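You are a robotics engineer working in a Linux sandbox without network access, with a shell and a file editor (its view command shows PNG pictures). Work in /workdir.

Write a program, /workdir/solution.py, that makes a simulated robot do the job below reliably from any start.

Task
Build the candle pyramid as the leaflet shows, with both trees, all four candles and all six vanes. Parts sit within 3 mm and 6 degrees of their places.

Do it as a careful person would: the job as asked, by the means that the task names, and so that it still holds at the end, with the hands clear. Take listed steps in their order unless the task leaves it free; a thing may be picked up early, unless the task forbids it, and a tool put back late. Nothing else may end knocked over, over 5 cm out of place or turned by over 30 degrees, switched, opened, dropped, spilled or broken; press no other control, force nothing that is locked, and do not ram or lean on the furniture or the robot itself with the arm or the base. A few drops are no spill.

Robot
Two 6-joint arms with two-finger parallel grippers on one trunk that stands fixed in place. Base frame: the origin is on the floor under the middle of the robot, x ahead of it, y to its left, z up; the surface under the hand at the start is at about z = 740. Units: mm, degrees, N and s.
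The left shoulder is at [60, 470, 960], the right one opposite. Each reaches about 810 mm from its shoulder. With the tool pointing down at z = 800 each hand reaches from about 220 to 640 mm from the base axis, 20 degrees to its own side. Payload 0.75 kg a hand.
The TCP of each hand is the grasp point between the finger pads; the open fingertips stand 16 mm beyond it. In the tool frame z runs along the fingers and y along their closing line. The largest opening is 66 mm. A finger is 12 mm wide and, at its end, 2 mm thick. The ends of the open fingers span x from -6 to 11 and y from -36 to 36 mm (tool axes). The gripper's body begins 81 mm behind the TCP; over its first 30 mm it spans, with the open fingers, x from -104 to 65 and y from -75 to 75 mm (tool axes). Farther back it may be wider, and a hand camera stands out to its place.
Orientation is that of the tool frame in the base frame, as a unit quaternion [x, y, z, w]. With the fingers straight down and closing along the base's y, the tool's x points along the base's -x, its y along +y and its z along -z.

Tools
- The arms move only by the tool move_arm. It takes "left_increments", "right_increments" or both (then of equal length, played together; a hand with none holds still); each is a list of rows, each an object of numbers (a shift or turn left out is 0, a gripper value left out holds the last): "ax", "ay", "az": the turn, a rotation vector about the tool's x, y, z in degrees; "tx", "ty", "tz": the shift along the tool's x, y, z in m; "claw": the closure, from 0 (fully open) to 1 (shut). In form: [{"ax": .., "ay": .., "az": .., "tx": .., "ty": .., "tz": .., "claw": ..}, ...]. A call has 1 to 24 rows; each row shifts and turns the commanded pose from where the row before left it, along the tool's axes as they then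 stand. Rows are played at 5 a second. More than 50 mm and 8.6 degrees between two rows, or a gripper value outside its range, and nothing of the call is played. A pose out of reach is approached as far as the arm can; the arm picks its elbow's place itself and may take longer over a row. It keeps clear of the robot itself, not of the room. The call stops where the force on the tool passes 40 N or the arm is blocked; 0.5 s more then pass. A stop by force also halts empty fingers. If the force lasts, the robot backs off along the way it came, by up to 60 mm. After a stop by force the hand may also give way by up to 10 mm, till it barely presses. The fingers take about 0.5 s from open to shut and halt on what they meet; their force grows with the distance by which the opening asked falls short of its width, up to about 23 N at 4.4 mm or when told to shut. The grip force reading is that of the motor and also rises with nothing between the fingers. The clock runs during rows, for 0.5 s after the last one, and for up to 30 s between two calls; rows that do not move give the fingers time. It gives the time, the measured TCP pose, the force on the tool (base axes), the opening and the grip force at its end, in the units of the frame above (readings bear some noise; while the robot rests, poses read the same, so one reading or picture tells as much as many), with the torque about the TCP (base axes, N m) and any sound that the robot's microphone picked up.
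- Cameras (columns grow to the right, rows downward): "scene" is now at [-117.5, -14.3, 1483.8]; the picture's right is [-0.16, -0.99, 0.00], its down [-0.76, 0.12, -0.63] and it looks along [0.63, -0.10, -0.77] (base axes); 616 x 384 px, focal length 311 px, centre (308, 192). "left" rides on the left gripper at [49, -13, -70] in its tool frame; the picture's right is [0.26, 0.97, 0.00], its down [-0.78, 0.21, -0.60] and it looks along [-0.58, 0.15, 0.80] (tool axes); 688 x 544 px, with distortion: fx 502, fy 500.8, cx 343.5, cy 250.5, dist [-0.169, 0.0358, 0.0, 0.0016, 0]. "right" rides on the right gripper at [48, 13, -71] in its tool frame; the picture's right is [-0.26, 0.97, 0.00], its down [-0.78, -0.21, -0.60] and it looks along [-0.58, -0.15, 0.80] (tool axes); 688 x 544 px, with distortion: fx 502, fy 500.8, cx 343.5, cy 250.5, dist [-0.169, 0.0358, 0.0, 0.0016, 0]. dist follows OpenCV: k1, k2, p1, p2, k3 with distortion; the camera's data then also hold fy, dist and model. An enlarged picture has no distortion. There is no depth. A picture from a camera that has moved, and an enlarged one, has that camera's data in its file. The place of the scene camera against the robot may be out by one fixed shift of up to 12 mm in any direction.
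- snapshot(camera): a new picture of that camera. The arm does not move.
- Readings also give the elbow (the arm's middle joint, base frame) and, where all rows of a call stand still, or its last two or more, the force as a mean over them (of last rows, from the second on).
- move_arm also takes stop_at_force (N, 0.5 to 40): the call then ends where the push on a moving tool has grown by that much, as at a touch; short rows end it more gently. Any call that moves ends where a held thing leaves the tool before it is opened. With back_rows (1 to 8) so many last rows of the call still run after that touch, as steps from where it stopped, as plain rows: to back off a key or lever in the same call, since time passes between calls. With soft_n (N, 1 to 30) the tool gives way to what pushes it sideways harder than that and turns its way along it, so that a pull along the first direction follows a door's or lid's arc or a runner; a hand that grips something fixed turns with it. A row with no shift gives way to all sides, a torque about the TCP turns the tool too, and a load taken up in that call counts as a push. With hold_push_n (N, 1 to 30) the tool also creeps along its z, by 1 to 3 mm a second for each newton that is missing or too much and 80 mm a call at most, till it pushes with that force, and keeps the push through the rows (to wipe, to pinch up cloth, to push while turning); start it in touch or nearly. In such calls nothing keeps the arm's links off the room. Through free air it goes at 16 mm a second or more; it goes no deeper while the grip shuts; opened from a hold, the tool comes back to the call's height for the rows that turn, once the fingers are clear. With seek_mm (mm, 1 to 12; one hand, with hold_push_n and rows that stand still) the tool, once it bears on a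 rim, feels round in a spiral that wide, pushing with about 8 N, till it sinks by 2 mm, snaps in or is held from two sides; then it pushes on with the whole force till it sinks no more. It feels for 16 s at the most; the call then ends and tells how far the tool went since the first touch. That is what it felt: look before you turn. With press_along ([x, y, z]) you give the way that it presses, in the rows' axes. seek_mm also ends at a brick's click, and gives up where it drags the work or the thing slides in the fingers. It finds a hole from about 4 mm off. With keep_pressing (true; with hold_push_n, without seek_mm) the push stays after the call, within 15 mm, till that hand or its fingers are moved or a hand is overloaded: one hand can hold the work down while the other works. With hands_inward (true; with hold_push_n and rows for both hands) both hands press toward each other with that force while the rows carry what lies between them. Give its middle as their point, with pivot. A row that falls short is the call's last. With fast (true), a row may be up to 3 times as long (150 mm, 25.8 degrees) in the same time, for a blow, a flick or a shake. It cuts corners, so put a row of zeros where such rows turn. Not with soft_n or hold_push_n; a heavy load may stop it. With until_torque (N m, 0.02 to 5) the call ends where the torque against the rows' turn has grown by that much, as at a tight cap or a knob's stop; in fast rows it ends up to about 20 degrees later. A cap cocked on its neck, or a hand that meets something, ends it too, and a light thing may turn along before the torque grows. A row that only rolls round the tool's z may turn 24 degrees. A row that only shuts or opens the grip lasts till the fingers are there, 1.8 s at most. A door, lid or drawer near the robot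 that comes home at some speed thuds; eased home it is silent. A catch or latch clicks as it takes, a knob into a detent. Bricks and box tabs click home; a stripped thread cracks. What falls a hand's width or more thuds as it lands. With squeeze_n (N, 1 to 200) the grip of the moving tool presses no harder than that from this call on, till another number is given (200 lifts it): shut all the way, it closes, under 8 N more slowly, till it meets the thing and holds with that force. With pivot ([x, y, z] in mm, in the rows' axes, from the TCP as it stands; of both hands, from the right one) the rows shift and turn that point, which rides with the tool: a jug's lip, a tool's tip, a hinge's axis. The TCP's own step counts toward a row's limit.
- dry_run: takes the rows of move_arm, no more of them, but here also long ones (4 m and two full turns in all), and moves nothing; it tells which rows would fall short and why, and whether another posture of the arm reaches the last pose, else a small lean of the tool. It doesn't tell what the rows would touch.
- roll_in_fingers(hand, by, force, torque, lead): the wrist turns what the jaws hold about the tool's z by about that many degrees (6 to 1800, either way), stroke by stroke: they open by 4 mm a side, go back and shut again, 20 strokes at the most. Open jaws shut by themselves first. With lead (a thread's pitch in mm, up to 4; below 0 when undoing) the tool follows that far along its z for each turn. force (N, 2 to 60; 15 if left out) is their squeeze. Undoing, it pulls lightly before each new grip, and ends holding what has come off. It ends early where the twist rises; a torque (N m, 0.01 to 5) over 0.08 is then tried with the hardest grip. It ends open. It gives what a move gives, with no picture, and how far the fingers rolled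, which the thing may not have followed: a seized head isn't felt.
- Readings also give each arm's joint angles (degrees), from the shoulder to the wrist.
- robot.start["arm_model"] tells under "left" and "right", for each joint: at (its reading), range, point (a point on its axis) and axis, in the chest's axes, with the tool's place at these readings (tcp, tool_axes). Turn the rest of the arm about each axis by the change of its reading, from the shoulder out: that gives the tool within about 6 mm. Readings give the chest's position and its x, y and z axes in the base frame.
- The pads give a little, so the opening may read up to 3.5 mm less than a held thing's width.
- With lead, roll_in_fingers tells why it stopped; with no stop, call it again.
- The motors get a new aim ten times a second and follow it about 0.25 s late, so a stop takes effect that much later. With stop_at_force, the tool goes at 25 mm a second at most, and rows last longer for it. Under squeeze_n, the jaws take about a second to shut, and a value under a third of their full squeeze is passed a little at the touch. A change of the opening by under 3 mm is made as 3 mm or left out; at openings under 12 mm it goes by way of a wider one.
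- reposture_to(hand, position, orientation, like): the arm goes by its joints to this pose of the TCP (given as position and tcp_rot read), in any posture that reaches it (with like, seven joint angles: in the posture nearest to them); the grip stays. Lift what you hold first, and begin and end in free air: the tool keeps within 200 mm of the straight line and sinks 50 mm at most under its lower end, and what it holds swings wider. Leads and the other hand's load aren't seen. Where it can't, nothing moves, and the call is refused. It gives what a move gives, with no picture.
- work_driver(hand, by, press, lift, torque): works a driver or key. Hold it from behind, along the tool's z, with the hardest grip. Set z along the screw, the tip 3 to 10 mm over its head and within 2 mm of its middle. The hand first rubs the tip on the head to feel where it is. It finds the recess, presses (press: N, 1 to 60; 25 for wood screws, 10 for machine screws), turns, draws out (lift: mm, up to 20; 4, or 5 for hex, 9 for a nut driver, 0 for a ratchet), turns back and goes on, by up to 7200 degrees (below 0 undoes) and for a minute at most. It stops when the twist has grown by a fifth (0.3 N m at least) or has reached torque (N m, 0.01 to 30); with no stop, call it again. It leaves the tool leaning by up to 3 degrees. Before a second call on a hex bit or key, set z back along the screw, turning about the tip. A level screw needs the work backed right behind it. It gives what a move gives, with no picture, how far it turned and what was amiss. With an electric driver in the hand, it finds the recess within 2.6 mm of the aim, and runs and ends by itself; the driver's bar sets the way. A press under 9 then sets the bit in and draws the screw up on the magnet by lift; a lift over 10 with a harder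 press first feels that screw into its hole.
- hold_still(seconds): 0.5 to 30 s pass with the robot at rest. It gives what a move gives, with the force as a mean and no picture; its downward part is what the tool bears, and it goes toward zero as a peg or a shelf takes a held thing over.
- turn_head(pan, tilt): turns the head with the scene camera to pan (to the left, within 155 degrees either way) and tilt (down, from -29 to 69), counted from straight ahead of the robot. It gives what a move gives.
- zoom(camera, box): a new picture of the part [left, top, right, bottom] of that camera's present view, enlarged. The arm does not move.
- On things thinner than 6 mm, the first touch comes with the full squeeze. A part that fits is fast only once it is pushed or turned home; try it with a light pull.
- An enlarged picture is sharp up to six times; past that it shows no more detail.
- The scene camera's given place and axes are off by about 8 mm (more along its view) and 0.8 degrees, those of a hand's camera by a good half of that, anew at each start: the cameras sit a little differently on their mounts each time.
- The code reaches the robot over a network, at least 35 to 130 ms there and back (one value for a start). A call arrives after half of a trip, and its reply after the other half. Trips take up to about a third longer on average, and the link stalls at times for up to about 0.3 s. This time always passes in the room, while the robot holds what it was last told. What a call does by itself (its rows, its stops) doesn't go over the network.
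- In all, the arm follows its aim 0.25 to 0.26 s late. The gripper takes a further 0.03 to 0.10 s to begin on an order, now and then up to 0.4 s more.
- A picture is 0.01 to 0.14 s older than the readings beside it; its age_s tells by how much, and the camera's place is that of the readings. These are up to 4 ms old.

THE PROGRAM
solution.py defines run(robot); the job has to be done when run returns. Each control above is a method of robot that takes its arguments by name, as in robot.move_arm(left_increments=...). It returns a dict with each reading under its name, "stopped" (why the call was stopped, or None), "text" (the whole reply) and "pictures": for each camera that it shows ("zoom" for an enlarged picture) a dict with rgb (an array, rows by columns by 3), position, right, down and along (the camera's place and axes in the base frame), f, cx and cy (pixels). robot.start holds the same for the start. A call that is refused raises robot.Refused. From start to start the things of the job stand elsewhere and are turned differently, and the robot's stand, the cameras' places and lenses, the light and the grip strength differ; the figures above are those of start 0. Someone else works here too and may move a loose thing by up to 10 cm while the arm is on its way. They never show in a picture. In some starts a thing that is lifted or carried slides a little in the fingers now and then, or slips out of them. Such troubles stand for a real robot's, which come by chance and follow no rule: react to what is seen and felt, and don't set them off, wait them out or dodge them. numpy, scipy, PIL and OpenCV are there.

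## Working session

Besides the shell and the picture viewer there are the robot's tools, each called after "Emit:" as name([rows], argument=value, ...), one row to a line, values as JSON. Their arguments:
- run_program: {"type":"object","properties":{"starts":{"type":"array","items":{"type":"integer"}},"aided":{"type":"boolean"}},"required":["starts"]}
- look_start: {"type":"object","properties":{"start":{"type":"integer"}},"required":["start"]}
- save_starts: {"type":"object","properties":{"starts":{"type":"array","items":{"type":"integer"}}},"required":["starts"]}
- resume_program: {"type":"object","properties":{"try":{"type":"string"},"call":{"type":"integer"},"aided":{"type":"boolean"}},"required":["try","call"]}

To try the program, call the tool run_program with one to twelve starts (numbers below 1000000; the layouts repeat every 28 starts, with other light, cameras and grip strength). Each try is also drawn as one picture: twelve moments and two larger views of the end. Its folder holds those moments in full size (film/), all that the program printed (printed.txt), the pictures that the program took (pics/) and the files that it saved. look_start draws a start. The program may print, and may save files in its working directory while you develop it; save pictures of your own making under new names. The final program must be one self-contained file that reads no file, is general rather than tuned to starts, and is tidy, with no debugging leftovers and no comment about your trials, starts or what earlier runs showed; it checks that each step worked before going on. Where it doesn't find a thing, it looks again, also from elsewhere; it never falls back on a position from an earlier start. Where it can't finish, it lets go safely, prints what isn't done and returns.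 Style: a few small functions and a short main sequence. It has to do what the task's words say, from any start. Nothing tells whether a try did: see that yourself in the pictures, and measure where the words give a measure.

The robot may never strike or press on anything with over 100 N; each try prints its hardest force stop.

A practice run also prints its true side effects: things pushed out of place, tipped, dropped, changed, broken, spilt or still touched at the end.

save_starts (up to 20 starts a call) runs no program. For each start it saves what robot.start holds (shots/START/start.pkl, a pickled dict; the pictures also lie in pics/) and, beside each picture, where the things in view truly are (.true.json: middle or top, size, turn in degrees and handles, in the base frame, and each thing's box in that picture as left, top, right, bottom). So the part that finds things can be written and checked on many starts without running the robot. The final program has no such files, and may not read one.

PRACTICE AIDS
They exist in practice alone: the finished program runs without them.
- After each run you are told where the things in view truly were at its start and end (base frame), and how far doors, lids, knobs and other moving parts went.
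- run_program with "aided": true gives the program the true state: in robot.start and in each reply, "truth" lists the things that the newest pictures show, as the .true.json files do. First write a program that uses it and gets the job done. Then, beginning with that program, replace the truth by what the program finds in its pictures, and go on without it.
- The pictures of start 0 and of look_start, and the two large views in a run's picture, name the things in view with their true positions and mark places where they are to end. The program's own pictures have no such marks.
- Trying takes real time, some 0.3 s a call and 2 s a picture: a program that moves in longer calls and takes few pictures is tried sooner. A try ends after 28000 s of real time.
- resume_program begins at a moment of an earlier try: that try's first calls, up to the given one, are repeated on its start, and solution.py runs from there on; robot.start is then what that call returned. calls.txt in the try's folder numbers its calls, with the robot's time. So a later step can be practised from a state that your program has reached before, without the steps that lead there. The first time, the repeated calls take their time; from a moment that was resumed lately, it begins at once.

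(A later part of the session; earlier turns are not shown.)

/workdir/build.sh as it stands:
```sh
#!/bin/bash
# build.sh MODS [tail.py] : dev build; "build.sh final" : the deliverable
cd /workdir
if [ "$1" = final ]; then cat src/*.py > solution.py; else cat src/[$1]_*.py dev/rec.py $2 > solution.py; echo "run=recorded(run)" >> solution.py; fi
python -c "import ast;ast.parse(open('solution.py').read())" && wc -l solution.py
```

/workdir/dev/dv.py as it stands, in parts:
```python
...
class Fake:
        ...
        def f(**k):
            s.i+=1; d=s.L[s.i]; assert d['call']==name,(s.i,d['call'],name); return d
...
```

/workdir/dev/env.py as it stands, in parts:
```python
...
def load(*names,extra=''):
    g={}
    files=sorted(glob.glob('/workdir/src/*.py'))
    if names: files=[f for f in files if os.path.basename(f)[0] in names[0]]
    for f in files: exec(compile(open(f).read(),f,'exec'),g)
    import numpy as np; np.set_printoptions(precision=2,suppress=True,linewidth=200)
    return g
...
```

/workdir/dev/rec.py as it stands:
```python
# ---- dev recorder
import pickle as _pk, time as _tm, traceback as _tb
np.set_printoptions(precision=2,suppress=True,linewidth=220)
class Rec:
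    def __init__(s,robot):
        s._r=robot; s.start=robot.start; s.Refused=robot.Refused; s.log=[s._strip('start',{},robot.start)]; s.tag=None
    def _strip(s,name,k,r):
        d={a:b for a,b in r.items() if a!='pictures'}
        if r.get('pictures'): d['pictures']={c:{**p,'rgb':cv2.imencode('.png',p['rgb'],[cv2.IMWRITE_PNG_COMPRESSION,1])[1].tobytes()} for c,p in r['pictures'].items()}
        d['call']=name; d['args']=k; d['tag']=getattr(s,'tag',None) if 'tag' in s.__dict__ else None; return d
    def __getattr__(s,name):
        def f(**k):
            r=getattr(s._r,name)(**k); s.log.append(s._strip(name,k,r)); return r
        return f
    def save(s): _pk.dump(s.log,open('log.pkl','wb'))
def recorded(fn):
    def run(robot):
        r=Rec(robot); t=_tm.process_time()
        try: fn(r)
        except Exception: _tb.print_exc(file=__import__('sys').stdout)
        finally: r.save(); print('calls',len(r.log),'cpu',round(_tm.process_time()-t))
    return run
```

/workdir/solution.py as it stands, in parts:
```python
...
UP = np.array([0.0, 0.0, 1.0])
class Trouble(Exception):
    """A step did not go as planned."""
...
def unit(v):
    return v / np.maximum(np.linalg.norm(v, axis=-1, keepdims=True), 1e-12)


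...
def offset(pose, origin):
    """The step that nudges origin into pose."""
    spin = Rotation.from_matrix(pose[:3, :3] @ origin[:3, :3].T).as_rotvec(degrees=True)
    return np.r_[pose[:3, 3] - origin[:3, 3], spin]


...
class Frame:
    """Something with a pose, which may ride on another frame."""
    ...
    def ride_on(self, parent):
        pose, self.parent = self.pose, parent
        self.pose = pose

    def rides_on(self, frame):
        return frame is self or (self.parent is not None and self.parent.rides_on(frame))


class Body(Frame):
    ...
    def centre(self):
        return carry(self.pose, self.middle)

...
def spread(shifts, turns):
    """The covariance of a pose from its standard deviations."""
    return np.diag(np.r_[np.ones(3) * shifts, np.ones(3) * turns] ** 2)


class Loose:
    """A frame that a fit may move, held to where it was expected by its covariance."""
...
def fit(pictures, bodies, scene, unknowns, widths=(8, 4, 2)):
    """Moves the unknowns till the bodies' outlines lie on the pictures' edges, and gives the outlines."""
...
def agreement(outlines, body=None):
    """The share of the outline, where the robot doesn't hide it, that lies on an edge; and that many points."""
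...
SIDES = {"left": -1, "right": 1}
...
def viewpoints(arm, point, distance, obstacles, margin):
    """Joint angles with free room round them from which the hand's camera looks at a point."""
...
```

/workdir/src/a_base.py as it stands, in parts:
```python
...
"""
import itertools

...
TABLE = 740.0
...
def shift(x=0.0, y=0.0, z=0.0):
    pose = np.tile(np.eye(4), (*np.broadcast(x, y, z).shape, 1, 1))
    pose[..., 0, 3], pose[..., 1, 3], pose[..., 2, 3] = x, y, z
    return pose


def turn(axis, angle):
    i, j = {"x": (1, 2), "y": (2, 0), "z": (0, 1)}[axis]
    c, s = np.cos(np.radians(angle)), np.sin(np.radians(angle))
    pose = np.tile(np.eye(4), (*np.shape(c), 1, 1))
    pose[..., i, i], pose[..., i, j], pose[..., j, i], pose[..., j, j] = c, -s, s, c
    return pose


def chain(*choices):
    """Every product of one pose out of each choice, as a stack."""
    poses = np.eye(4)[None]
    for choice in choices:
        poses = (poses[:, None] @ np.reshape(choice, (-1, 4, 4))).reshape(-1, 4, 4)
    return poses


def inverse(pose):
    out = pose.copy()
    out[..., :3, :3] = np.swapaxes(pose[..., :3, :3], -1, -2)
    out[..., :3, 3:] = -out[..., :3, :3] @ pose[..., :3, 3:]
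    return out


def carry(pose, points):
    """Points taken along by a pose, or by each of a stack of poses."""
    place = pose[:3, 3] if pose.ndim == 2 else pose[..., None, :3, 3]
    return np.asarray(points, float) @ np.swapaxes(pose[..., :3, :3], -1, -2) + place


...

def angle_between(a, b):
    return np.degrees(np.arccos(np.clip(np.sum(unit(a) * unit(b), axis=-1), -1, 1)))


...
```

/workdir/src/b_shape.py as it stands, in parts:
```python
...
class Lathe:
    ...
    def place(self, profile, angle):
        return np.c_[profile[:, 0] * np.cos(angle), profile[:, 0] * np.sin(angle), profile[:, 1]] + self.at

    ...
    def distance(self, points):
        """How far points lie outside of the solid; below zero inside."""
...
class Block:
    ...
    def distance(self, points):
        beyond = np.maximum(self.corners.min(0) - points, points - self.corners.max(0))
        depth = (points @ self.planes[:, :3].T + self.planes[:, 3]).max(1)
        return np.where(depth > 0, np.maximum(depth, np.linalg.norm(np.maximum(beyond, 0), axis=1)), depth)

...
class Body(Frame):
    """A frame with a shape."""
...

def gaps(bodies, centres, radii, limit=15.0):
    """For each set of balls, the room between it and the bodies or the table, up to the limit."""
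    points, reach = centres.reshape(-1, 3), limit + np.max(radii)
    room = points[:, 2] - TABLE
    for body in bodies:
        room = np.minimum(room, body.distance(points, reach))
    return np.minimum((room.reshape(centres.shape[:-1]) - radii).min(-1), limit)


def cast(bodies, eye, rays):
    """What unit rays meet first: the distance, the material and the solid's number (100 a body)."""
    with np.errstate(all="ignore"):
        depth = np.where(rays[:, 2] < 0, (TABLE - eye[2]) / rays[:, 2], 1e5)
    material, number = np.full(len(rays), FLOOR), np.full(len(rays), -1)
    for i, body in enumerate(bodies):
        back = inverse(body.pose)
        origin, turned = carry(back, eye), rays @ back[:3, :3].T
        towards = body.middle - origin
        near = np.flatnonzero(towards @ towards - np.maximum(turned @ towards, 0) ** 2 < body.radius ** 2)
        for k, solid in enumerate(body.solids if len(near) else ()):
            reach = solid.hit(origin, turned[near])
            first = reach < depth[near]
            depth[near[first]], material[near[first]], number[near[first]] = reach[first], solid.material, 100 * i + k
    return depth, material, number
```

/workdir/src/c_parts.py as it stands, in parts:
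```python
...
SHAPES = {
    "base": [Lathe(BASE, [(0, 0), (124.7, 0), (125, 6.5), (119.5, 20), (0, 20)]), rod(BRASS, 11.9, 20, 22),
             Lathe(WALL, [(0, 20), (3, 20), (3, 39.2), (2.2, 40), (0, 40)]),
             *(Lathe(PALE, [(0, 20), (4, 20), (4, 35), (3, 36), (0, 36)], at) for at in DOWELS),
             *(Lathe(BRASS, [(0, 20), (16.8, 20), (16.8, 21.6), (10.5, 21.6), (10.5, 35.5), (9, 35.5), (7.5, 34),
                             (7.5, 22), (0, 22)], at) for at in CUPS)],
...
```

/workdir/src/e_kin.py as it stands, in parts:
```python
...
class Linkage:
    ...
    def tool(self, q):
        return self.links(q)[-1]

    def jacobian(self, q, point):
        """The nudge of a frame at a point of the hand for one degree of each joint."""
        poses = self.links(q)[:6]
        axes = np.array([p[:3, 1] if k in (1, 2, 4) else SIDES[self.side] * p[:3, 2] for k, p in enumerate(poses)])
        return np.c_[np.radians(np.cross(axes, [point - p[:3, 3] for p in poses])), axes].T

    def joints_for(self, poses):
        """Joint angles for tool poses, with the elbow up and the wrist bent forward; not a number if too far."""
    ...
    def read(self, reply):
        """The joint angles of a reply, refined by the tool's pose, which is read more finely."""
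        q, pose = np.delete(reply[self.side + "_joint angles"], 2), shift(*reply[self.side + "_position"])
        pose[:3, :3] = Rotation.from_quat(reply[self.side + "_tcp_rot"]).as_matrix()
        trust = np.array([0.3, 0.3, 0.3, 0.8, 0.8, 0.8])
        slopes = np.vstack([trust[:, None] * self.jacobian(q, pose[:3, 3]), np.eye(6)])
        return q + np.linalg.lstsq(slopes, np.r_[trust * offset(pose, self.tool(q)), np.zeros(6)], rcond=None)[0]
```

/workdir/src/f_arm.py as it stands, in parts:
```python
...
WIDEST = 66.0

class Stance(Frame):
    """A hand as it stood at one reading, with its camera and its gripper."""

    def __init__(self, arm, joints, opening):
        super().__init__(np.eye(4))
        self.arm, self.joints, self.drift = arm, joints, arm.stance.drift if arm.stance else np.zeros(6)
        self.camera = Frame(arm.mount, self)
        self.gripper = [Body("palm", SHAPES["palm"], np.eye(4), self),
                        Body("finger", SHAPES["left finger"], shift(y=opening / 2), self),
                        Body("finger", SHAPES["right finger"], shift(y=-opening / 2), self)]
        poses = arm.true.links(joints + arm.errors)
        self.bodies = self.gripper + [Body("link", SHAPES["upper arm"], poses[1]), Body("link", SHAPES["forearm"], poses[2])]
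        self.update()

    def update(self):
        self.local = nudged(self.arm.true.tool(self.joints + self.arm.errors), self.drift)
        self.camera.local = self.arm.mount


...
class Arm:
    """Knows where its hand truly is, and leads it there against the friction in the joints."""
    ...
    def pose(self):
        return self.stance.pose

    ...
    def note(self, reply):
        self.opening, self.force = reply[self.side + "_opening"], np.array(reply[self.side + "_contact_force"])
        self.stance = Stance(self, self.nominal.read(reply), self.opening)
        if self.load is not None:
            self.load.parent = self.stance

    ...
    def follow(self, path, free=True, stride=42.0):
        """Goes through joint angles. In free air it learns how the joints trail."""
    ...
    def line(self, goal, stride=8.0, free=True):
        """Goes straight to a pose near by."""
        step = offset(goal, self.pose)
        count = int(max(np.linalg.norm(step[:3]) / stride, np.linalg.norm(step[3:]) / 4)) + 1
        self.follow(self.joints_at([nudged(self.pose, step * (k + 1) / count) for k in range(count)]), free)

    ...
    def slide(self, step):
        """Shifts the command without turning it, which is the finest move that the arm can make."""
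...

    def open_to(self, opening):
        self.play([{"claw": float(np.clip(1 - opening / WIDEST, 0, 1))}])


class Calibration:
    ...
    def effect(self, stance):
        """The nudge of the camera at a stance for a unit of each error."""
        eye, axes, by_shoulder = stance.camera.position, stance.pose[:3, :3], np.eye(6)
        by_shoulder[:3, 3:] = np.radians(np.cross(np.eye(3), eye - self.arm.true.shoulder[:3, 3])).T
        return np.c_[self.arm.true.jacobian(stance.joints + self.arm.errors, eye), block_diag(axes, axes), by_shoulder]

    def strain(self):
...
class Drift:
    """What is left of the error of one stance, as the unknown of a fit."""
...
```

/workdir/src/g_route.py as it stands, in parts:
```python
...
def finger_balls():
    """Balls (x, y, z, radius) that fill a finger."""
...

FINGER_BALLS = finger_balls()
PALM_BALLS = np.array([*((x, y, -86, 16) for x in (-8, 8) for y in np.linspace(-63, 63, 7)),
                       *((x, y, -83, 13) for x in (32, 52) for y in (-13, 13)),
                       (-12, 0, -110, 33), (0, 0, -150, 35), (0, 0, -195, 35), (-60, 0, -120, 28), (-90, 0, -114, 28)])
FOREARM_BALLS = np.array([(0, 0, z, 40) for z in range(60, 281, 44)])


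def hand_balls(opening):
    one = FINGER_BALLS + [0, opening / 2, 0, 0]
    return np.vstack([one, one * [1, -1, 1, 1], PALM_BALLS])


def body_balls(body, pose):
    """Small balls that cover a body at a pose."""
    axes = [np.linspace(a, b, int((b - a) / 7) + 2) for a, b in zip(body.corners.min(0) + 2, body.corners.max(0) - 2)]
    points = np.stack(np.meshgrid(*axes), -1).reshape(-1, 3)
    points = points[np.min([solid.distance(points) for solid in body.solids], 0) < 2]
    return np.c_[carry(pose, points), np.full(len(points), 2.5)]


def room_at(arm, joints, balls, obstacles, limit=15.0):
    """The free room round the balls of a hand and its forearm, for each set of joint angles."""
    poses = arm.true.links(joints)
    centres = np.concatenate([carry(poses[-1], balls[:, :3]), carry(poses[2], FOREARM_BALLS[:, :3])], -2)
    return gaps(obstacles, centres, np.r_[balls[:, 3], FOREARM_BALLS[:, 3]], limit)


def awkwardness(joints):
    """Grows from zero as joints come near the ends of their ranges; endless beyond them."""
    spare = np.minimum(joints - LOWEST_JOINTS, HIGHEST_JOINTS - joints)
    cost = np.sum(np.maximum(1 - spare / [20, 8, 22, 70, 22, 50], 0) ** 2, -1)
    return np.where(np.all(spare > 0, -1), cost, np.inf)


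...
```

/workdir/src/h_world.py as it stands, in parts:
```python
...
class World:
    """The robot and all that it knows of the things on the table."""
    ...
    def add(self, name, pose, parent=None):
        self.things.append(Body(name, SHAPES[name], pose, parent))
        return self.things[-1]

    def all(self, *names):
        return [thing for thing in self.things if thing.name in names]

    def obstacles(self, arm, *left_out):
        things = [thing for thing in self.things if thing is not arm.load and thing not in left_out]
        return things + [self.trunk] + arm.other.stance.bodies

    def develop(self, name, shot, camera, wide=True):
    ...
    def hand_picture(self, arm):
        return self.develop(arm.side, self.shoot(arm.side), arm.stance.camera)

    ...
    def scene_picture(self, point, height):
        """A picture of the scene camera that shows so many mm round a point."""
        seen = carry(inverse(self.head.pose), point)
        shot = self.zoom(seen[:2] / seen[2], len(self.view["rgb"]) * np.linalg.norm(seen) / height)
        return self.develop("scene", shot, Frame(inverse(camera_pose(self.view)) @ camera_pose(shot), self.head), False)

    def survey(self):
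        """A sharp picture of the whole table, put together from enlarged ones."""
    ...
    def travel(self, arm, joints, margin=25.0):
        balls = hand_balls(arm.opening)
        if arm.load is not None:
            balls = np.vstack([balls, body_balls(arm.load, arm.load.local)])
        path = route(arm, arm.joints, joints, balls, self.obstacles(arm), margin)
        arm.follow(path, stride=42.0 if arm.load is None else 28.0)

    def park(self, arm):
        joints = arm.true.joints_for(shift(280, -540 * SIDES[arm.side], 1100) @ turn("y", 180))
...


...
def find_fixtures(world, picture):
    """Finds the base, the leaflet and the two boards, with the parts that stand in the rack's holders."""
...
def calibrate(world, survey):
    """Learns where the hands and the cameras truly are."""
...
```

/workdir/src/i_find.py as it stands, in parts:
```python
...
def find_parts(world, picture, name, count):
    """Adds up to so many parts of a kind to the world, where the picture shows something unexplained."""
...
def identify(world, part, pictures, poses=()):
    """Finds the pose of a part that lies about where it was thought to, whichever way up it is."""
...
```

View /workdir/pics/a.png

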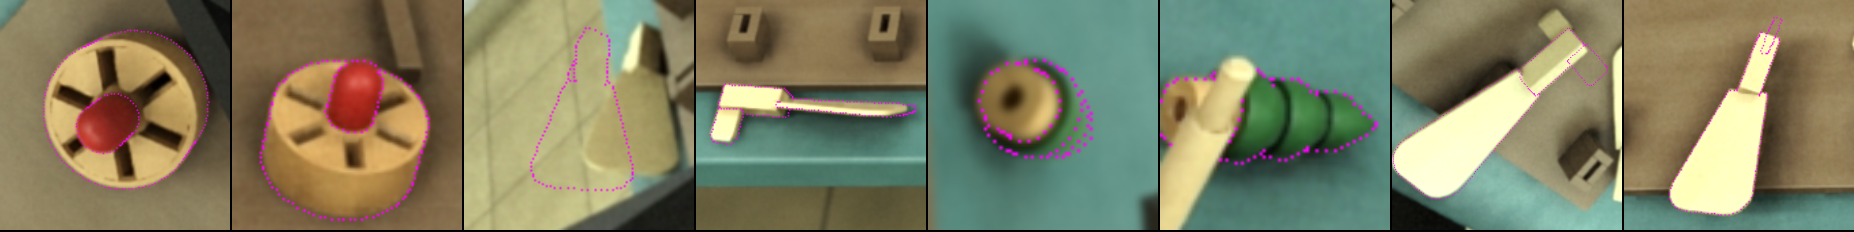

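```bash
cd /workdir && python - <<'EOF'
p='/workdir/src/a_base.py'; s=open(p).read()
s=s.replace('''def angle_between(''','''def lever(arm):
    """Turns a nudge about one point into the same nudge about a point that lies so far from it."""
    matrix = np.eye(6)
    matrix[:3, 3:] = np.radians(np.cross(np.eye(3), arm)).T
    return matrix


def angle_between(''')
open(p,'w').write(s)
p='/workdir/src/f_arm.py'; s=open(p).read()
s=s.replace('''        eye, axes, by_shoulder = stance.camera.position, stance.pose[:3, :3], np.eye(6)
        by_shoulder[:3, 3:] = np.radians(np.cross(np.eye(3), eye - self.arm.true.shoulder[:3, 3])).T
        return np.c_[self.arm.true.jacobian(stance.joints + self.arm.errors, eye), block_diag(axes, axes), by_shoulder]
''','''        eye, axes, linkage = stance.camera.position, stance.pose[:3, :3], self.arm.true
        return np.c_[linkage.jacobian(stance.joints + self.arm.errors, eye), block_diag(axes, axes),
                     lever(eye - linkage.shoulder[:3, 3])]
''')
open(p,'w').write(s)
p='/workdir/src/g_route.py'; s=open(p).read()
a=s.index("FINGER_BALLS = finger_balls()"); b=s.index("def body_balls(")
s=s[:a]+'''FINGER_BALLS = finger_balls()
PALM_BALLS = np.array([*((x, y, -86, 18) for x in (-8, 8) for y in np.linspace(-63, 63, 7)),
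                       *((x, y, -83, 15) for x in (32, 52) for y in (-13, 13)),
                       (-12, 0, -110, 36), (0, 0, -150, 39), (0, 0, -195, 40), (-60, 0, -120, 31), (-90, 0, -114, 31)])
HAND_BALLS = np.vstack([FINGER_BALLS, FINGER_BALLS * [1, -1, 1, 1], PALM_BALLS])
SPREADING = np.outer(np.repeat([0.5, -0.5, 0], [len(FINGER_BALLS), len(FINGER_BALLS), len(PALM_BALLS)]), [0, 1, 0, 0])
FOREARM_BALLS = np.array([(0, 0, z, 44) for z in range(60, 281, 44)])


def hand_balls(opening):
    return HAND_BALLS + np.multiply.outer(opening, SPREADING)


'''+s[b:]
s=s.replace('''    centres = np.concatenate([carry(poses[-1], balls[:, :3]), carry(poses[2], FOREARM_BALLS[:, :3])], -2)
    return gaps(obstacles, centres, np.r_[balls[:, 3], FOREARM_BALLS[:, 3]], limit)''','''    return np.minimum(gaps(obstacles, poses[-1], balls, limit), gaps(obstacles, poses[2], FOREARM_BALLS, limit))''')
open(p,'w').write(s)
p='/workdir/src/b_shape.py'; s=open(p).read()
a=s.index("def gaps("); b=s.index("def cast(")
s=s[:a]+'''def gaps(bodies, poses, balls, limit=15.0, floor=TABLE):
    """For balls (x, y, z, radius) at each pose, the room between them and the bodies or the floor, up to the limit."""
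    centres = carry(poses, balls[..., :3])
    points, reach = centres.reshape(-1, 3), limit + balls[..., 3].max(initial=0)
    room = points[:, 2] - floor
    for body in bodies:
        room = np.minimum(room, body.distance(points, reach))
    return np.minimum((room.reshape(centres.shape[:-1]) - balls[..., 3]).min(-1), limit)


'''+s[b:]
open(p,'w').write(s)
EOF
cat > src/j_plan.py <<'EOF'


# ---------------------------------------------------------------- choosing grips

STANDOFF, PASSING = 50.0, 3.0
ROUND = turn("z", np.arange(0, 360, 15))
EITHER_WAY = turn("z", [0, 180])


def round_grips(height, leans, bearings=0):
    """Grips across a round section, with the hand leaning from its axis."""
    return chain(turn("z", bearings), shift(z=height), turn("y", 180 - np.array(leans)), EITHER_WAY)


def flat_grips(places, tips, leans):
    """Grips on two faces, with the fingertips at some height along the z of each place."""
    leans = np.array(leans)
    heights = tips + 15.5 * np.cos(np.radians(leans)) + 2.5 * np.abs(np.sin(np.radians(leans)))
    return chain(places, shift(z=heights) @ turn("y", 180 - leans), EITHER_WAY)


def grip_families(name):
    """The turns that leave a part the same, and its grips as poses of the hand, width and drawback."""
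    leans, steep = np.arange(0, 121, 15), np.arange(-60, 61, 15)
    if name == "turntable":
        rims = chain(turn("z", np.arange(0, 180, 30)), shift(52, 0, 3) @ turn("y", 90) @ turn("z", 90))
        return EITHER_WAY, [(round_grips(37, leans[:6], np.arange(0, 180, 15)), 22, 0),
                            (flat_grips(rims, -22, [-30, 0, 30]), 6, 1)]
    if name == "hub":
        rims = chain(turn("z", [0, 30]), shift(29, 0, 13.5) @ turn("y", 90) @ turn("z", 90))
        return ROUND[::4], [(round_grips(43, leans[:3], [0, 15, 30, 45]), 17.8, 0),
                            (round_grips(40, leans[3:6], [0, 15, 30, 45]), 17.8, 0),
                            (flat_grips(rims, -17, [-30, 0, 30]), 27, 1), (round_grips(6, [135, 160, 180], [0, 30]), 58, 2)]
    if name == "beam":
        return chain(EITHER_WAY, shift(z=6) @ turn("x", [0, 180]) @ shift(z=-6)), [
            (flat_grips(shift(x), tips, steep), 26, x / 100 + tips / 8) for x in (0, 25, 50) for tips in (0, 3)]
    if name == "vane":
        blade = shift(z=6.6) @ turn("x", 28 + 90)
        return np.eye(4)[None], [
            *((flat_grips(shift(x, 0, 6.6) @ turn("x", [roll, roll + 180]), tips, steep), width, 0.6 + tips / 12)
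              for roll, width in ((0, 11.8), (90, 13.2)) for x in (4, 11, 19) for tips in (-7, -3.5, -1)),
            *((chain(blade @ shift(80), turn("y", np.arange(150, 391, 20)), shift(z=-depth), EITHER_WAY), 2.7, depth / 30)
              for depth in (2, 14))]
    sections = {"tree": [(19, 28, 0.1), (33, 24, 0), (47, 18, 0.6), (6, 20, 1)],
                "candle": [(12, 13.8, 0.2), (30, 13.8, 0.1), (50, 13.8, 0)],
                "post": [(10.5, 19.4, 0.3), (88, 19.4, 0)],
                "shaft": [(35, 12, 0.2), (65, 12, 0.1), (96, 12, 0), (114, 8, 0.4)]}
    return ROUND, [(round_grips(height, leans), width, drawback) for height, width, drawback in sections[name]]


def crowding(room, least):
    """The cost of coming so near to something."""
    return np.where(room > least, 2.5 * np.maximum(1 - (room - least) / 8, 0) ** 3, np.inf)


def gripper_bodies(opening, parent=None):
    return [Body("palm", SHAPES["palm"], np.eye(4), parent),
            Body("finger", SHAPES["left finger"], shift(y=opening / 2), parent),
            Body("finger", SHAPES["right finger"], shift(y=-opening / 2), parent)]


@functools.cache
class Grips:
    """All ways to hold a kind of part, as poses of the hand in the part's frame."""

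    def __init__(self, name):
        self.symmetries, families = grip_families(name)
        poses = np.vstack([family[0] for family in families])
        widths, drawbacks = (np.concatenate([np.full(len(f[0]), f[k], float) for f in families]) for k in (1, 2))
        part, back = [Body(name, SHAPES[name], np.eye(4))], shift(z=-np.arange(0, 50, 8.0))[:, None]
        fits = gaps(part, poses, hand_balls(widths), 2, -np.inf) > -0.4
        fits &= gaps(part, poses @ back, hand_balls(widths + 8), 3, -np.inf).min(0) > 1.5
        self.poses, self.widths, self.drawbacks = poses[fits], widths[fits], drawbacks[fits]
        self.turned = self.symmetries[:, None] @ self.poses

    def passing_from(self, grip, width):
        """For each turn and grip, the cost of taking the part so from a hand that holds it."""
        takers = inverse(grip) @ self.turned
        cost = np.where(takers[..., 2, 2] < 0.5, PASSING + 2 * np.maximum(takers[..., 2, 2], 0) + self.drawbacks, np.inf)
        cost[np.linalg.norm(takers[..., :3, 3], axis=-1) < 18] = np.inf
        ok = np.isfinite(cost)
        balls = hand_balls(np.broadcast_to(self.widths + 12, ok.shape)[ok])
        room = gaps(gripper_bodies(width + 10), takers[ok], balls, 30, -np.inf)
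        cost[ok] += crowding(room / 2.5, 1.5)
        return cost

    @functools.cached_property
    def passing(self):
        return np.array([self.passing_from(grip, width).min(0) for grip, width in zip(self.poses, self.widths)])


def station(arm, hands, widths, rise, obstacles):
    """The cost of gripping or letting go at each pose of the hand, and the best opening for it."""
    stops = np.stack([hands, hands @ shift(z=-18), hands @ shift(z=-STANDOFF), shift(z=rise / 2) @ hands, shift(z=rise) @ hands])
    joints = arm.true.joints_for(stops)
    strain, widths = 2 * awkwardness(joints).max(0), np.broadcast_to(widths, hands.shape[:-2])
    ok, costs, margins = np.isfinite(strain), [], np.array([16.0, 8.0])
    for margin, drawback in zip(margins, (0, 0.7)):
        costs.append(strain + drawback)
        room = room_at(arm, joints[:, ok], hand_balls(np.minimum(widths[ok] + margin, WIDEST)), obstacles, 9).min(0)
        costs[-1][ok] += crowding(room, 0.8)
    return np.min(costs, 0), np.minimum(widths + margins[np.argmin(costs, 0)], WIDEST)


def onward_costs(world, part, seats, rise, passes):
    """For each arm and grip, the cost of getting the part into a seat with up to so many passes between the hands."""
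    grips = Grips(part.name)
    hands = chain(seats, grips.symmetries)[:, None] @ grips.poses
    costs = {arm: station(arm, hands, grips.widths, rise, world.fixed(part))[0].min(0) for arm in world.arms}
    for _ in range(passes):
        costs = {arm: np.minimum(costs[arm], (grips.passing + costs[arm.other]).min(1)) for arm in world.arms}
    return costs


def pick_options(world, part, onward):
    """The best way for each arm to pick a part up: its cost, the arm, the grip, its width and the opening."""
    grips, options = Grips(part.name), []
    for arm in world.arms:
        cost, openings = station(arm, part.pose @ grips.turned, grips.widths, 35, world.fixed(part))
        cost = cost + grips.drawbacks + onward[arm]
        best = np.unravel_index(cost.argmin(), cost.shape)
        options.append((cost[best], arm, grips.turned[best], grips.widths[best[1]], openings[best]))
    return options
EOF
sed -i 's/^import itertools/import functools\nimport itertools/' src/a_base.py
python - <<'EOF'
p='/workdir/src/h_world.py'; s=open(p).read()
s=s.replace('''    def obstacles(self, arm, *left_out):
        things = [thing for thing in self.things if thing is not arm.load and thing not in left_out]
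        return things + [self.trunk] + arm.other.stance.bodies
''','''    def fixed(self, *left_out):
        return [thing for thing in self.things if thing not in left_out] + [self.trunk]

    def obstacles(self, arm):
        return self.fixed(arm.load) + arm.other.stance.bodies
''')
open(p,'w').write(s)
EOF
cat > dev/p1.py <<'EOF'
from off import *
print(len(HAND_BALLS))
for n in COUNTS:
    t=time.time(); g=Grips(n); f=grip_families(n)[1]; t1=time.time()-t; P=g.passing
    print(n,len(g.poses),'of',sum(len(x[0]) for x in f),'sym',len(g.symmetries),dict(zip(*[x.tolist() for x in np.unique(g.widths,return_counts=True)])),f't {t1:.1f} {time.time()-t:.1f}','passable',np.isfinite(P).mean().round(2),np.isfinite(P).any(1).mean().round(2))
EOF
cd dev; python p1.py
```

```text
103
turntable 174 of 180 sym 2 {6.0: 30, 22.0: 144} t 0.2 2.9 passable 0.32 1.0
hub 44 of 72 sym 6 {17.8: 20, 27.0: 12, 58.0: 12} t 0.0 1.3 passable 0.58 1.0
beam 94 of 108 sym 4 {26.0: 94} t 0.0 3.7 passable 0.85 1.0
tree 43 of 72 sym 24 {18.0: 10, 20.0: 3, 24.0: 12, 28.0: 18} t 0.1 1.5 passable 0.13 0.74
candle 54 of 54 sym 24 {13.8: 54} t 0.0 4.7 passable 0.16 0.81
post 30 of 36 sym 24 {19.4: 30} t 0.0 1.1 passable 0.45 1.0
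shaft 61 of 72 sym 24 {8.0: 12, 12.0: 49} t 0.1 7.0 passable 0.38 1.0
vane 410 of 700 sym 1 {2.7: 52, 11.8: 262, 13.2: 96} t 0.8 13.2 passable 0.17 1.0
```

```bash
cd /workdir && python - <<'EOF'
p='/workdir/src/f_arm.py'; s=open(p).read()
s=s.replace('''        self.gripper = [Body("palm", SHAPES["palm"], np.eye(4), self),
                        Body("finger", SHAPES["left finger"], shift(y=opening / 2), self),
                        Body("finger", SHAPES["right finger"], shift(y=-opening / 2), self)]
''','''        self.gripper = gripper_bodies(opening, self)
''')
s=s.replace('''class Stance(Frame):''','''def gripper_bodies(opening, parent=None):
    return [Body("palm", SHAPES["palm"], np.eye(4), parent),
            Body("finger", SHAPES["left finger"], shift(y=opening / 2), parent),
            Body("finger", SHAPES["right finger"], shift(y=-opening / 2), parent)]


class Stance(Frame):''')
s=s.replace('''    def open_to(self, opening):''','''    def feed(self, goal, way, point=(0, 0, 0), guided=0.0, give=4.5):
        """Steps along a way till a point of the hand is at its goal or blocked; gives the distance left.

        Within the guided distance a hole or peg leads, so that only large errors across the way are made good.
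        """
        lost = 0.0
        for _ in range(60):
            miss = self.miss(goal, point)[:3]
            ahead, before = miss @ way, carry(self.pose, point) @ way
            across = miss - ahead * way
            print(f"      feed ahead {ahead:.1f} across {across.round(1)} lost {lost:.1f} F {self.force}")  #D
            if ahead < 0.5 or lost > give:
                break
            if ahead < guided:
                across = unit(across) * max(np.linalg.norm(across) - 0.8, 0)
            step = min(ahead + 0.3, 2.5 if abs(ahead - guided) < 8 else 4.0)
            self.slide(across + step * way)
            lost = max(lost + step - (carry(self.pose, point) @ way - before), 0)
        if lost > 1.5:
            self.slide(-lost * way)
        return ahead

    def open_to(self, opening):''')
open(p,'w').write(s)
p='/workdir/src/j_plan.py'; s=open(p).read()
a=s.index("def gripper_bodies("); b=s.index("@functools.cache\nclass")
s=s[:a]+s[b:]
open(p,'w').write(s)
p='/workdir/src/h_world.py'; s=open(p).read()
s=s.replace('''        arm.follow(path, stride=42.0 if arm.load is None else 28.0)
''','''        arm.stance.drift = np.zeros(6)
        arm.follow(path, stride=42.0 if arm.load is None else 28.0)
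''')
s=s.replace('''    def fixed(self''','''    def one(self, name):
        return self.all(name)[0]

    def fixed(self''')
open(p,'w').write(s)
EOF
cat > src/k_skills.py <<'EOF'


# ---------------------------------------------------------------- looking closely

SIGHT_LINE = np.array([(0, 0, z, 8.0) for z in range(40, 200, 12)])
IN_FINGERS = spread([2.5, 0.5, 2.5], [1.2, 6, 1.2])


def zoom_on(world, part):
    return world.scene_picture(part.centre, 3.2 * part.radius + 60)


def look_at(world, part, earlier):
    """A picture of a part by a free hand, from a side that the earlier pictures did not see."""
    sides, options = np.array([picture.camera.position for picture in earlier]) - part.centre, []
    for arm in (arm for arm in world.arms if arm.load is None):
        joints = viewpoints(arm, part.centre, 240, world.fixed(), 30)
        cameras = arm.true.tool(joints) @ arm.mount
        novelty = angle_between((cameras[:, :3, 3] - part.centre)[:, None], sides).min(1, initial=45)
        hidden = gaps(world.fixed(part), cameras, SIGHT_LINE, 5) < 0
        far = np.linalg.norm(part.centre - arm.true.shoulder[:3, 3])
        cost = awkwardness(joints) + np.abs(joints - arm.joints).mean(1) / 60 - novelty / 20 + 2 * hidden + far / 150
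        options += [(cost.min(), arm, joints[cost.argmin()])] if len(cost) else []
    if not options:
        raise Trouble(f"no hand can look at the {part.name}")
    _, arm, joints = min(options, key=lambda option: option[0])
    world.park(arm.other)
    arm.open_to(WIDEST)
    world.travel(arm, joints)
    return world.hand_picture(arm)


def locate(world, part):
    """Looks at a part from several sides till its pose is sure; gives the pictures, or nothing if it is not there."""
    pictures = [zoom_on(world, part)]
    for _ in range(3):
        pictures.append(look_at(world, part, pictures))
        share = identify(world, part, pictures)
        print(f"   locate {part.name} share {share:.2f} at {part.centre.round(1)} tilt {angle_between(part.pose[:3, 2], UP):.0f}")  #D
        if share > 0.72:
            return pictures
    return pictures if share > 0.5 else []


def in_fingers(arm, looseness=1.0):
    """The held part as the unknown of a fit: it may slide and swivel between the pads."""
    spin = lever(arm.load.position - arm.stance.position) @ block_diag(*[arm.pose[:3, :3]] * 2)
    return Loose(arm.load, looseness ** 2 * spin @ IN_FINGERS @ spin.T)


def check_grip(world, arm):
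    """Measures how the part sits in the fingers."""
    part, before = arm.load, arm.load.local
    pictures = [world.hand_picture(arm), zoom_on(world, part)]
    loose = [in_fingers(arm), Loose(pictures[1].camera, spread(0.01, 0.08))]
    share, count = agreement(fit(pictures, [part], world.things, loose, (20, 10, 5, 3)))
    print(f"   in hand share {share:.2f} n {count} moved {offset(part.local @ inverse(before), np.eye(4)).round(1)} opening {arm.opening}")  #D
    if share < 0.45:
        raise Trouble(f"the {part.name} is not in the hand as it should be")


# ---------------------------------------------------------------- picking and placing

def grasp(world, arm, part, grip, width):
    """Goes in from the standoff and shuts the fingers on the part."""
    goal = part.pose @ grip
    arm.line(goal @ shift(z=-9))
    if arm.feed(goal, goal[:3, 2]) > 3:
        raise Trouble(f"the fingers are blocked on their way to the {part.name}")
    arm.open_to(0)
    print(f"   grasp miss {arm.miss(goal).round(1)} opening {arm.opening} width {width}")  #D
    if not width - 5 < arm.opening < width + 3:
        raise Trouble(f"the fingers did not close on the {part.name} as expected")
    actual = inverse(part.pose) @ arm.pose
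    actual = grip @ shift(*(inverse(grip) @ actual)[:3, 3] * [1, 0, 1])
    arm.load, part.parent, part.local = part, arm.stance, inverse(actual)


def pick(world, arm, part, grip, width, opening, pictures):
    world.park(arm.other)
    world.travel(arm, arm.true.joints_for(part.pose @ grip @ shift(z=-STANDOFF)))
    picture = world.hand_picture(arm)
    before = part.pose
    outlines = fit(pictures + [picture], [part], world.things, [Loose(part, spread(4, 4))], (12, 6, 3))
    share = agreement([outline for outline in outlines if outline.picture is picture])[0]
    print(f"   standoff share {share:.2f} moved {offset(part.pose, before).round(1)}")  #D
    if share < 0.4:
        raise Trouble(f"the {part.name} is no longer where it was")
    arm.open_to(opening)
    grasp(world, arm, part, grip, width)
    arm.line(shift(z=35) @ arm.pose, stride=4.0, free=False)
    check_grip(world, arm)


def place_options(world, arm, seats, rise):
    """The cheapest way to set the held part into one of the seats: its cost, the seat, the part's turn, the opening."""
    part = arm.load
    turns = Grips(part.name).symmetries
    hands = np.array([seat.pose for seat in seats])[:, None] @ turns @ inverse(part.local)
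    cost, openings = station(arm, hands, arm.opening + 2, rise, world.fixed(part))
    best = np.unravel_index(cost.argmin(), cost.shape)
    return cost[best], seats[best[0]], turns[best[1]], openings[best]


def aim(world, arm, seat):
    """Measures the held part against its seat, with the hand's camera and the scene camera."""
    part, before = arm.load, arm.load.local
    pictures = [world.hand_picture(arm), world.scene_picture((part.centre + seat.position) / 2, 200)]
    bodies = [part] + [thing for thing in world.things if thing.rides_on(world.one("base"))]
    loose = [in_fingers(arm, 0.7), Drift(arm.stance, spread(1.0, 0.15)), Loose(pictures[1].camera, spread(0.01, 0.08))]
    outlines = fit(pictures, bodies, world.things, loose, (12, 6, 3, 2))
    share, count = agreement(outlines, part)
    print(f"   aim share {share:.2f} n {count} all {agreement(outlines)[0]:.2f} moved {offset(part.local @ inverse(before), np.eye(4)).round(1)} drift {arm.stance.drift.round(2)} scene {loose[2].strain()[3:].round(2)}")  #D
    if share < 0.45:
        raise Trouble(f"the {part.name} is not in the hand as it should be")


def let_go(world, arm, opening):
    arm.load.ride_on(None)
    arm.load = None
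    arm.open_to(opening)
    arm.line(arm.pose @ shift(z=-STANDOFF), stride=6.0, free=False)


def place(world, arm, seat, spin, opening, depth):
    part = arm.load
    part.local = part.local @ inverse(spin)
    world.park(arm.other)
    world.travel(arm, arm.true.joints_for(shift(z=depth + 20) @ seat.pose @ inverse(part.local)))
    aim(world, arm, seat)
    goal, way = seat.pose @ inverse(part.local), -seat.pose[:3, 2]
    arm.line(shift(*-way * (depth + 9)) @ goal)
    left = arm.feed(goal, way, part.local[:3, 3], guided=depth - 2)
    print(f"   placed, left {left:.1f} miss {arm.miss(goal, part.local[:3, 3]).round(1)}")  #D
    let_go(world, arm, opening)
    pictures = [world.hand_picture(arm), zoom_on(world, part)]
    bodies = [part] + [thing for thing in world.things if thing.rides_on(world.one("base"))]
    loose = [Loose(part, spread(3, 3)), Drift(arm.stance, spread(1.0, 0.15)), Loose(pictures[1].camera, spread(0.01, 0.08))]
    outlines = fit(pictures, bodies, world.things, loose, (12, 6, 3, 2))
    print(f"   after release share {agreement(outlines, part)[0]:.2f} off seat {offset(part.pose, seat.pose).round(1)}")  #D
    part.ride_on(seat.parent)
EOF
cat >> dev/rec.py <<'EOF'
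def dump_state(w,name):
    idx={id(b):i for i,b in enumerate(w.things)}
    st=dict(call=len(w.robot.log)-1+getattr(w,'call0',0),head=w.head.pose,gains=w.gains,top=w.top,view={k:v for k,v in w.view.items() if k!='rgb'},size=w.view['rgb'].shape,
      arms={a.side:dict(errors=a.errors,mount=a.mount,shoulder=a.true.shoulder,command=a.command,fs=a.friction.state,fd=a.friction.doubt,load=idx.get(id(a.load)),reply=None) for a in w.arms},
      reply={k:v for k,v in [d for d in w.robot.log if 'left_position' in d][-1].items() if k!='pictures'},
      things=[(b.name,b.pose,idx.get(id(b.parent)),{k:v for k,v in b.__dict__.items() if k in('seated',)}) for b in w.things])
    _pk.dump(st,open(f'state_{name}.pkl','wb')); print('STATE',name,'call',st['call'])
def restore_state(robot,st):
    w=World.__new__(World); w.robot=robot; w.call0=st['call']; w.head=Frame(st['head']); w.gains=st['gains']; w.top=st['top']; w.view={**st['view'],'rgb':np.zeros(st['size'],np.uint8)}
    w.trunk=Body("trunk",SHAPES["trunk"],np.eye(4)); w.things=[]; w.arms=[]
    for n,P,_,ex in st['things']: w.add(n,P).__dict__.update(ex)
    for b,t in zip(w.things,st['things']):
        if t[2] is not None: b.ride_on(w.things[t[2]])
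    for side,d in st['arms'].items():
        a=Arm(robot,side,st['reply'],dict(position=[0,0,0],right=[1,0,0],down=[0,1,0],along=[0,0,1])); a.errors,a.mount,a.true.shoulder=d['errors'],d['mount'],d['shoulder']; a.note(st['reply'])
        a.command=d['command']; a.friction.state,a.friction.doubt=d['fs'],d['fd']; w.arms.append(a)
        if d['load'] is not None: a.load=w.things[d['load']]; a.load.ride_on(a.stance)
    w.arms[0].other,w.arms[1].other=w.arms[::-1]
    return w
EOF
cat > dev/t_first.py <<'EOF'
def run(robot):
    w=World(robot)
    for a in w.arms:
        a.follow([a.joints+[0,-10,0,0,0,0],a.true.joints_for(shift(280, -540 * SIDES[a.side], 1100) @ turn("y", 180))])
    p=w.survey(); find_fixtures(w,p); o,U=calibrate(w,p); print(agreement(o))
    p=w.survey()
    for n in ('turntable','hub','beam','tree','vane'): print(n,len(find_parts(w,p,n,COUNTS[n])))
    dump_state(w,'found')
    base=w.one('base')
    def job(part,seat,depth):
        print(part.name); pics=locate(w,part)
        onward=onward_costs(w,part,seat.pose,depth+20,0); opt=min(pick_options(w,part,onward),key=lambda o:o[0])
        print('   pick',round(opt[0],2),opt[1].side,'lean',angle_between(opt[2][:3,2],-UP).round(),opt[2][:3,3].round(),opt[3:])
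        pick(w,opt[1],part,*opt[2:],pics); c,seat,spin,op=place_options(w,opt[1],[seat],depth+20); print('   place',round(c,2),op)
        place(w,opt[1],seat,spin,op,depth)
    job(w.one('turntable'),Frame(shift(z=22)@turn('z',90),base),18); dump_state(w,'turntable')
    job(w.all('post')[0],Frame(shift(75,0,20),base),16)
    job(w.all('candle')[0],Frame(shift(70.7,70.7,22),base),13.5)
EOF
sed -i 's/cat src\/\*.py > solution.py/cat src\/*.py | grep -v "#D$" > solution.py/' build.sh; ./build.sh a-k dev/t_first.py
```

```text
1685 solution.py
```

Emit:
run_program(starts=[0])

```text
start 0: the program ran to its end; ended at 330 s after 171 calls; force stops 0; side effects: none; picture: runs/019_start0/film.png
truly, at the start (base frame, mm): pyramid base middle [495.0, -122.0, 760.0], turned -89.0 degrees; slim candle middle [375.0, -328.0, 783.0], turned -93.0 degrees; slim candle middle [371.0, -394.0, 783.0], turned -93.0 degrees; slim candle middle [368.0, -460.0, 783.0], turned -93.0 degrees; slim candle middle [364.0, -526.0, 783.0], turned -93.0 degrees; turntable middle [520.0, -340.0, 771.0], turned 6.0 degrees; little fir tree middle [303.0, -178.0, 772.0], turned 135.0 degrees; little fir tree middle [293.0, -443.0, 772.0], turned -58.0 degrees; turned post middle [538.0, -462.0, 806.0], turned -93.0 degrees; turned post middle [536.0, -510.0, 806.0], turned -93.0 degrees; cross beam middle [669.0, -483.0, 759.0], turned 57.0 degrees; centre shaft middle [533.0, -558.0, 810.0], turned -93.0 degrees; fan hub middle [443.0, -556.0, 773.0], turned 35.0 degrees; fan vane middle [429.0, 410.0, 752.0], turned 110.0 degrees; fan vane middle [340.0, 248.0, 753.0], turned 1.0 degrees; fan vane middle [403.0, 95.0, 756.0], turned -151.0 degrees
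truly, at the end (base frame, mm): pyramid base middle [495.0, -122.0, 760.0], turned -89.0 degrees; slim candle middle [423.0, -52.0, 796.0], turned -105.0 degrees; slim candle middle [371.0, -395.0, 783.0], turned -93.0 degrees; slim candle middle [368.0, -461.0, 783.0], turned -93.0 degrees; slim candle middle [364.0, -527.0, 783.0], turned -93.0 degrees; turntable middle [495.0, -122.0, 784.0], turned -89.0 degrees; little fir tree middle [303.0, -178.0, 772.0], turned 135.0 degrees; little fir tree middle [293.0, -443.0, 772.0], turned -58.0 degrees; turned post middle [494.0, -47.0, 816.0], turned 91.0 degrees; fan hub middle [443.0, -557.0, 773.0], turned 35.0 degrees; fan vane middle [429.0, 410.0, 752.0], turned 110.0 degrees; fan vane middle [340.0, 248.0, 753.0], turned 1.0 degrees; fan vane middle [403.0, 95.0, 756.0], turned -151.0 degrees; fan vane middle [576.0, 317.0, 755.0], turned 18.0 degrees; fan vane middle [553.0, 185.0, 768.0], turned -4.0 degrees; fan vane middle [527.0, 109.0, 759.0], turned 66.0 degrees
.0 F [3.4 0.1 4.4]
      feed ahead 14.6 across [-0.8  1.2 -0.3] lost 0.4 F [ 3.  -0.3  5.2]
      feed ahead 10.1 across [ 0.3  0.2 -0.1] lost 0.0 F [2.8 0.6 4. ]
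      feed ahead 6.2 across [ 0.6 -0.6  0.2] lost 0.1 F [2.9 1.2 3.9]
      feed ahead 3.6 across [ 0.3 -1.   0.3] lost 0.0 F [-0.8  1.   4.4]
      feed ahead 0.2 across [-0.2  0.5 -0.1] lost 0.0 F [-1.3 -1.   4. ]
   grasp miss [-0.2  0.5 -0.3 -0.1  0.7  0.2] opening 17.6 width 19.4
   in hand share 0.80 n 102 moved [ 0.4  0.1  0.7  0.4 -0.4 -0.1] opening 17.6
   place 0.0 35.6
   aim share 0.74 n 111 all 0.86 moved [-0.2 -0.2  0.3 -0.3 -0.1  0.1] drift [-0.07  0.39 -0.35 -0.01  0.01 -0.  ] scene [ 0.01 -0.03  0.01]
      feed ahead 23.3 across [-0.6  0.4  0. ] lost 0.0 F [21.6 20.6 -1. ]
      feed ahead 19.5 across [-0.6  0.4  0. ] lost 0.3 F [21.3 19.7 -1.4]
      feed ahead 18.4 across [-0.8 -0.2  0. ] lost 1.6 F [20.5 18.3  0.3]
      feed ahead 14.1 across [0.4 1.1 0. ] lost 0.0 F [21.8 19.5 -1.4]
      feed ahead 13.7 across [ 0.9 -0.2 -0. ] lost 2.1 F [12.5 10.3 -2.1]
      feed ahead 13.7 across [-0.2 -0.8 -0. ] lost 4.6 F [14.7 12.2  0. ]
   placed, left 13.7 miss [  1.4   0.5 -13.9   0.2  -0.2   0.3]
   after release share 0.36 off seat [-0.2  0.3 14.2 -0.2 -0.2 -0.3]
candle
   locate candle share 0.99 at [ 377.  -326.3  783.7] tilt 4
   pick 0.0 right lean 0.0 [ 0.  0. 50.] (np.float64(13.8), np.float64(29.8))
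   standoff share 0.88 moved [-2.3  1.6  0.   1.3  2.3 -0. ]
      feed ahead 7.8 across [0.7 0.6 0. ] lost 0.0 F [-1.   0.5  4.4]
      feed ahead 4.9 across [1.1 0.8 0. ] lost 0.0 F [-2.7 -0.7  4.1]
      feed ahead 1.7 across [1.7 0.9 0. ] lost 0.0 F [-5.1 -2.2  4.3]
      feed ahead -1.2 across [1.  0.5 0. ] lost 0.0 F [-8.5 -4.1  3.7]
   grasp miss [ 0.8  0.4  1.2  0.4 -0.4 -0.1] opening 12.8 width 13.8
   in hand share 0.87 n 99 moved [-0.  -0.1 -1.   0.8 -0.4 -0. ] opening 12.8
   place 0.0 30.8
   aim share 0.89 n 122 all 0.89 moved [ 0.3  0.1 -0.3 -0.  -0.4  0. ] drift [-0.06  0.48 -0.6   0.01 -0.   -0.02] scene [ 0.01 -0.02  0.01]
      feed ahead 26.6 across [-2.6 -0.4  0. ] lost 0.0 F [11.6 13.6 -0.6]
      feed ahead 19.2 across [-0.1  2.3  0. ] lost 0.0 F [13.  14.6 -2.4]
      feed ahead 19.3 across [ 0.7  1.5 -0. ] lost 2.6 F [ 2.2  2.9 -2.2]
      feed ahead 19.9 across [0.2 0.9 0. ] lost 5.7 F [-8.2 -9.9 -0.4]
   placed, left 19.9 miss [ -0.1   0.7 -22.6   0.2   0.1   0. ]
   after release share 0.60 off seat [-0.2  0.1 20.4 -0.4 -0.4 -0. ]
calls 172 cpu 61
```

```bash
cd /workdir && head -60 runs/019_start0/printed.txt; tail -5 runs/019_start0/calls.txt
```

```text
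(np.float64(0.7956740579512992), np.int64(5849))
turntable 1
hub 1
beam 1
tree 2
vane 6
STATE found call 81
turntable
   locate turntable share 0.95 at [ 521.1 -337.4  772.1] tilt 1
   pick 0.0 right lean 0.0 [ 0.  0. 37.] (np.float64(22.0), np.float64(38.0))
   standoff share 0.96 moved [ 0.2  0.  -0.1  0.4  0.3  0.1]
      feed ahead 9.0 across [-1.4 -0.2 -0. ] lost 0.0 F [0.6 0.6 3.3]
      feed ahead 6.0 across [-1.   0.1 -0. ] lost 1.1 F [3.  1.5 3.5]
      feed ahead 3.4 across [0.5 0.5 0. ] lost 1.0 F [2.4 1.5 4.6]
      feed ahead 0.6 across [1.1 0.6 0. ] lost 0.7 F [-1.2  0.   3.1]
      feed ahead -2.7 across [2.4 0.9 0. ] lost 0.0 F [-6.9 -3.1  3.3]
   grasp miss [ 2.4  1.1  3.1 -0.1 -0.5  0.5] opening 21.2 width 22.0
   in hand share 0.85 n 224 moved [-0.3  0.3 -0.2  1.   0.6 -0.8] opening 21.2
   place 0.0 39.2
   aim share 0.82 n 215 all 0.82 moved [ 1.1 -0.   0.3 -0.1 -1.1  0.2] drift [ 0.22  0.57  0.31 -0.   -0.08 -0.03] scene [ 0.   -0.02  0.02]
      feed ahead 26.0 across [-3.6  3.8  0. ] lost 0.0 F [-16.  -12.8   0.7]
      feed ahead 26.0 across [-3.3 -0.8  0. ] lost 4.0 F [-0.2 -0.9  2.7]
      feed ahead 17.9 across [ 0.4  0.8 -0. ] lost 0.0 F [8.7 5.8 1.2]
      feed ahead 17.7 across [0.  0.4 0. ] lost 2.3 F [3.1 2.1 2.6]
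      feed ahead 17.3 across [-0.6 -0.9  0. ] lost 4.4 F [1.6 1.5 4.5]
      feed ahead 14.0 across [ 0.1 -0.2 -0. ] lost 3.6 F [4.7 4.  3.7]
      feed ahead 13.0 across [ 0.2 -0.2 -0. ] lost 5.1 F [ 0.1 -0.8  2.1]
   placed, left 13.0 miss [  0.9  -0.  -12.8  -0.2   0.4   0.5]
   after release share 0.97 off seat [ 0.1  0.  -0.1 -0.3 -1.  -0.4]
STATE turntable call 112
post
   locate post share 0.89 at [ 538.4 -459.4  807.2] tilt 0
   pick 0.0 right lean 15.0 [ 0.  0. 88.] (np.float64(19.4), np.float64(35.4))
   standoff share 0.76 moved [ 0.1 -0.  -0.2  0.1 -0.  -0. ]
      feed ahead 18.1 across [-0.7  2.1 -0.5] lost 0.0 F [3.4 0.1 4.4]
      feed ahead 14.6 across [-0.8  1.2 -0.3] lost 0.4 F [ 3.  -0.3  5.2]
      feed ahead 10.1 across [ 0.3  0.2 -0.1] lost 0.0 F [2.8 0.6 4. ]
      feed ahead 6.2 across [ 0.6 -0.6  0.2] lost 0.1 F [2.9 1.2 3.9]
      feed ahead 3.6 across [ 0.3 -1.   0.3] lost 0.0 F [-0.8  1.   4.4]
      feed ahead 0.2 across [-0.2  0.5 -0.1] lost 0.0 F [-1.3 -1.   4. ]
   grasp miss [-0.2  0.5 -0.3 -0.1  0.7  0.2] opening 17.6 width 19.4
   in hand share 0.80 n 102 moved [ 0.4  0.1  0.7  0.4 -0.4 -0.1] opening 17.6
   place 0.0 35.6
   aim share 0.74 n 111 all 0.86 moved [-0.2 -0.2  0.3 -0.3 -0.1  0.1] drift [-0.07  0.39 -0.35 -0.01  0.01 -0.  ] scene [ 0.01 -0.03  0.01]
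      feed ahead 23.3 across [-0.6  0.4  0. ] lost 0.0 F [21.6 20.6 -1. ]
      feed ahead 19.5 across [-0.6  0.4  0. ] lost 0.3 F [21.3 19.7 -1.4]
      feed ahead 18.4 across [-0.8 -0.2  0. ] lost 1.6 F [20.5 18.3  0.3]
      feed ahead 14.1 across [0.4 1.1 0. ] lost 0.0 F [21.8 19.5 -1.4]
      feed ahead 13.7 across [ 0.9 -0.2 -0. ] lost 2.1 F [12.5 10.3 -2.1]
      feed ahead 13.7 across [-0.2 -0.8 -0. ] lost 4.6 F [14.7 12.2  0. ]
   placed, left 13.7 miss [  1.4   0.5 -13.9   0.2  -0.2   0.3]
   after release share 0.36 off seat [-0.2  0.3 14.2 -0.2 -0.2 -0.3]
candle
   locate candle share 0.99 at [ 377.  -326.3  783.7] tilt 4
   pick 0.0 right lean 0.0 [ 0.  0. 50.] (np.float64(13.8), np.float64(29.8))
   standoff share 0.88 moved [-2.3  1.6  0.   1.3  2.3 -0. ]
      feed ahead 7.8 across [0.7 0.6 0. ] lost 0.0 F [-1.   0.5  4.4]
      feed ahead 4.9 across [1.1 0.8 0. ] lost 0.0 F [-2.7 -0.7  4.1]
      feed ahead 1.7 across [1.7 0.9 0. ] lost 0.0 F [-5.1 -2.2  4.3]
      feed ahead -1.2 across [1.  0.5 0. ] lost 0.0 F [-8.5 -4.1  3.7]
167 326.3 s move_arm
168 327.3 s move_arm
169 330.0 s move_arm
170 330.1 s snapshot
171 330.2 s zoom
```

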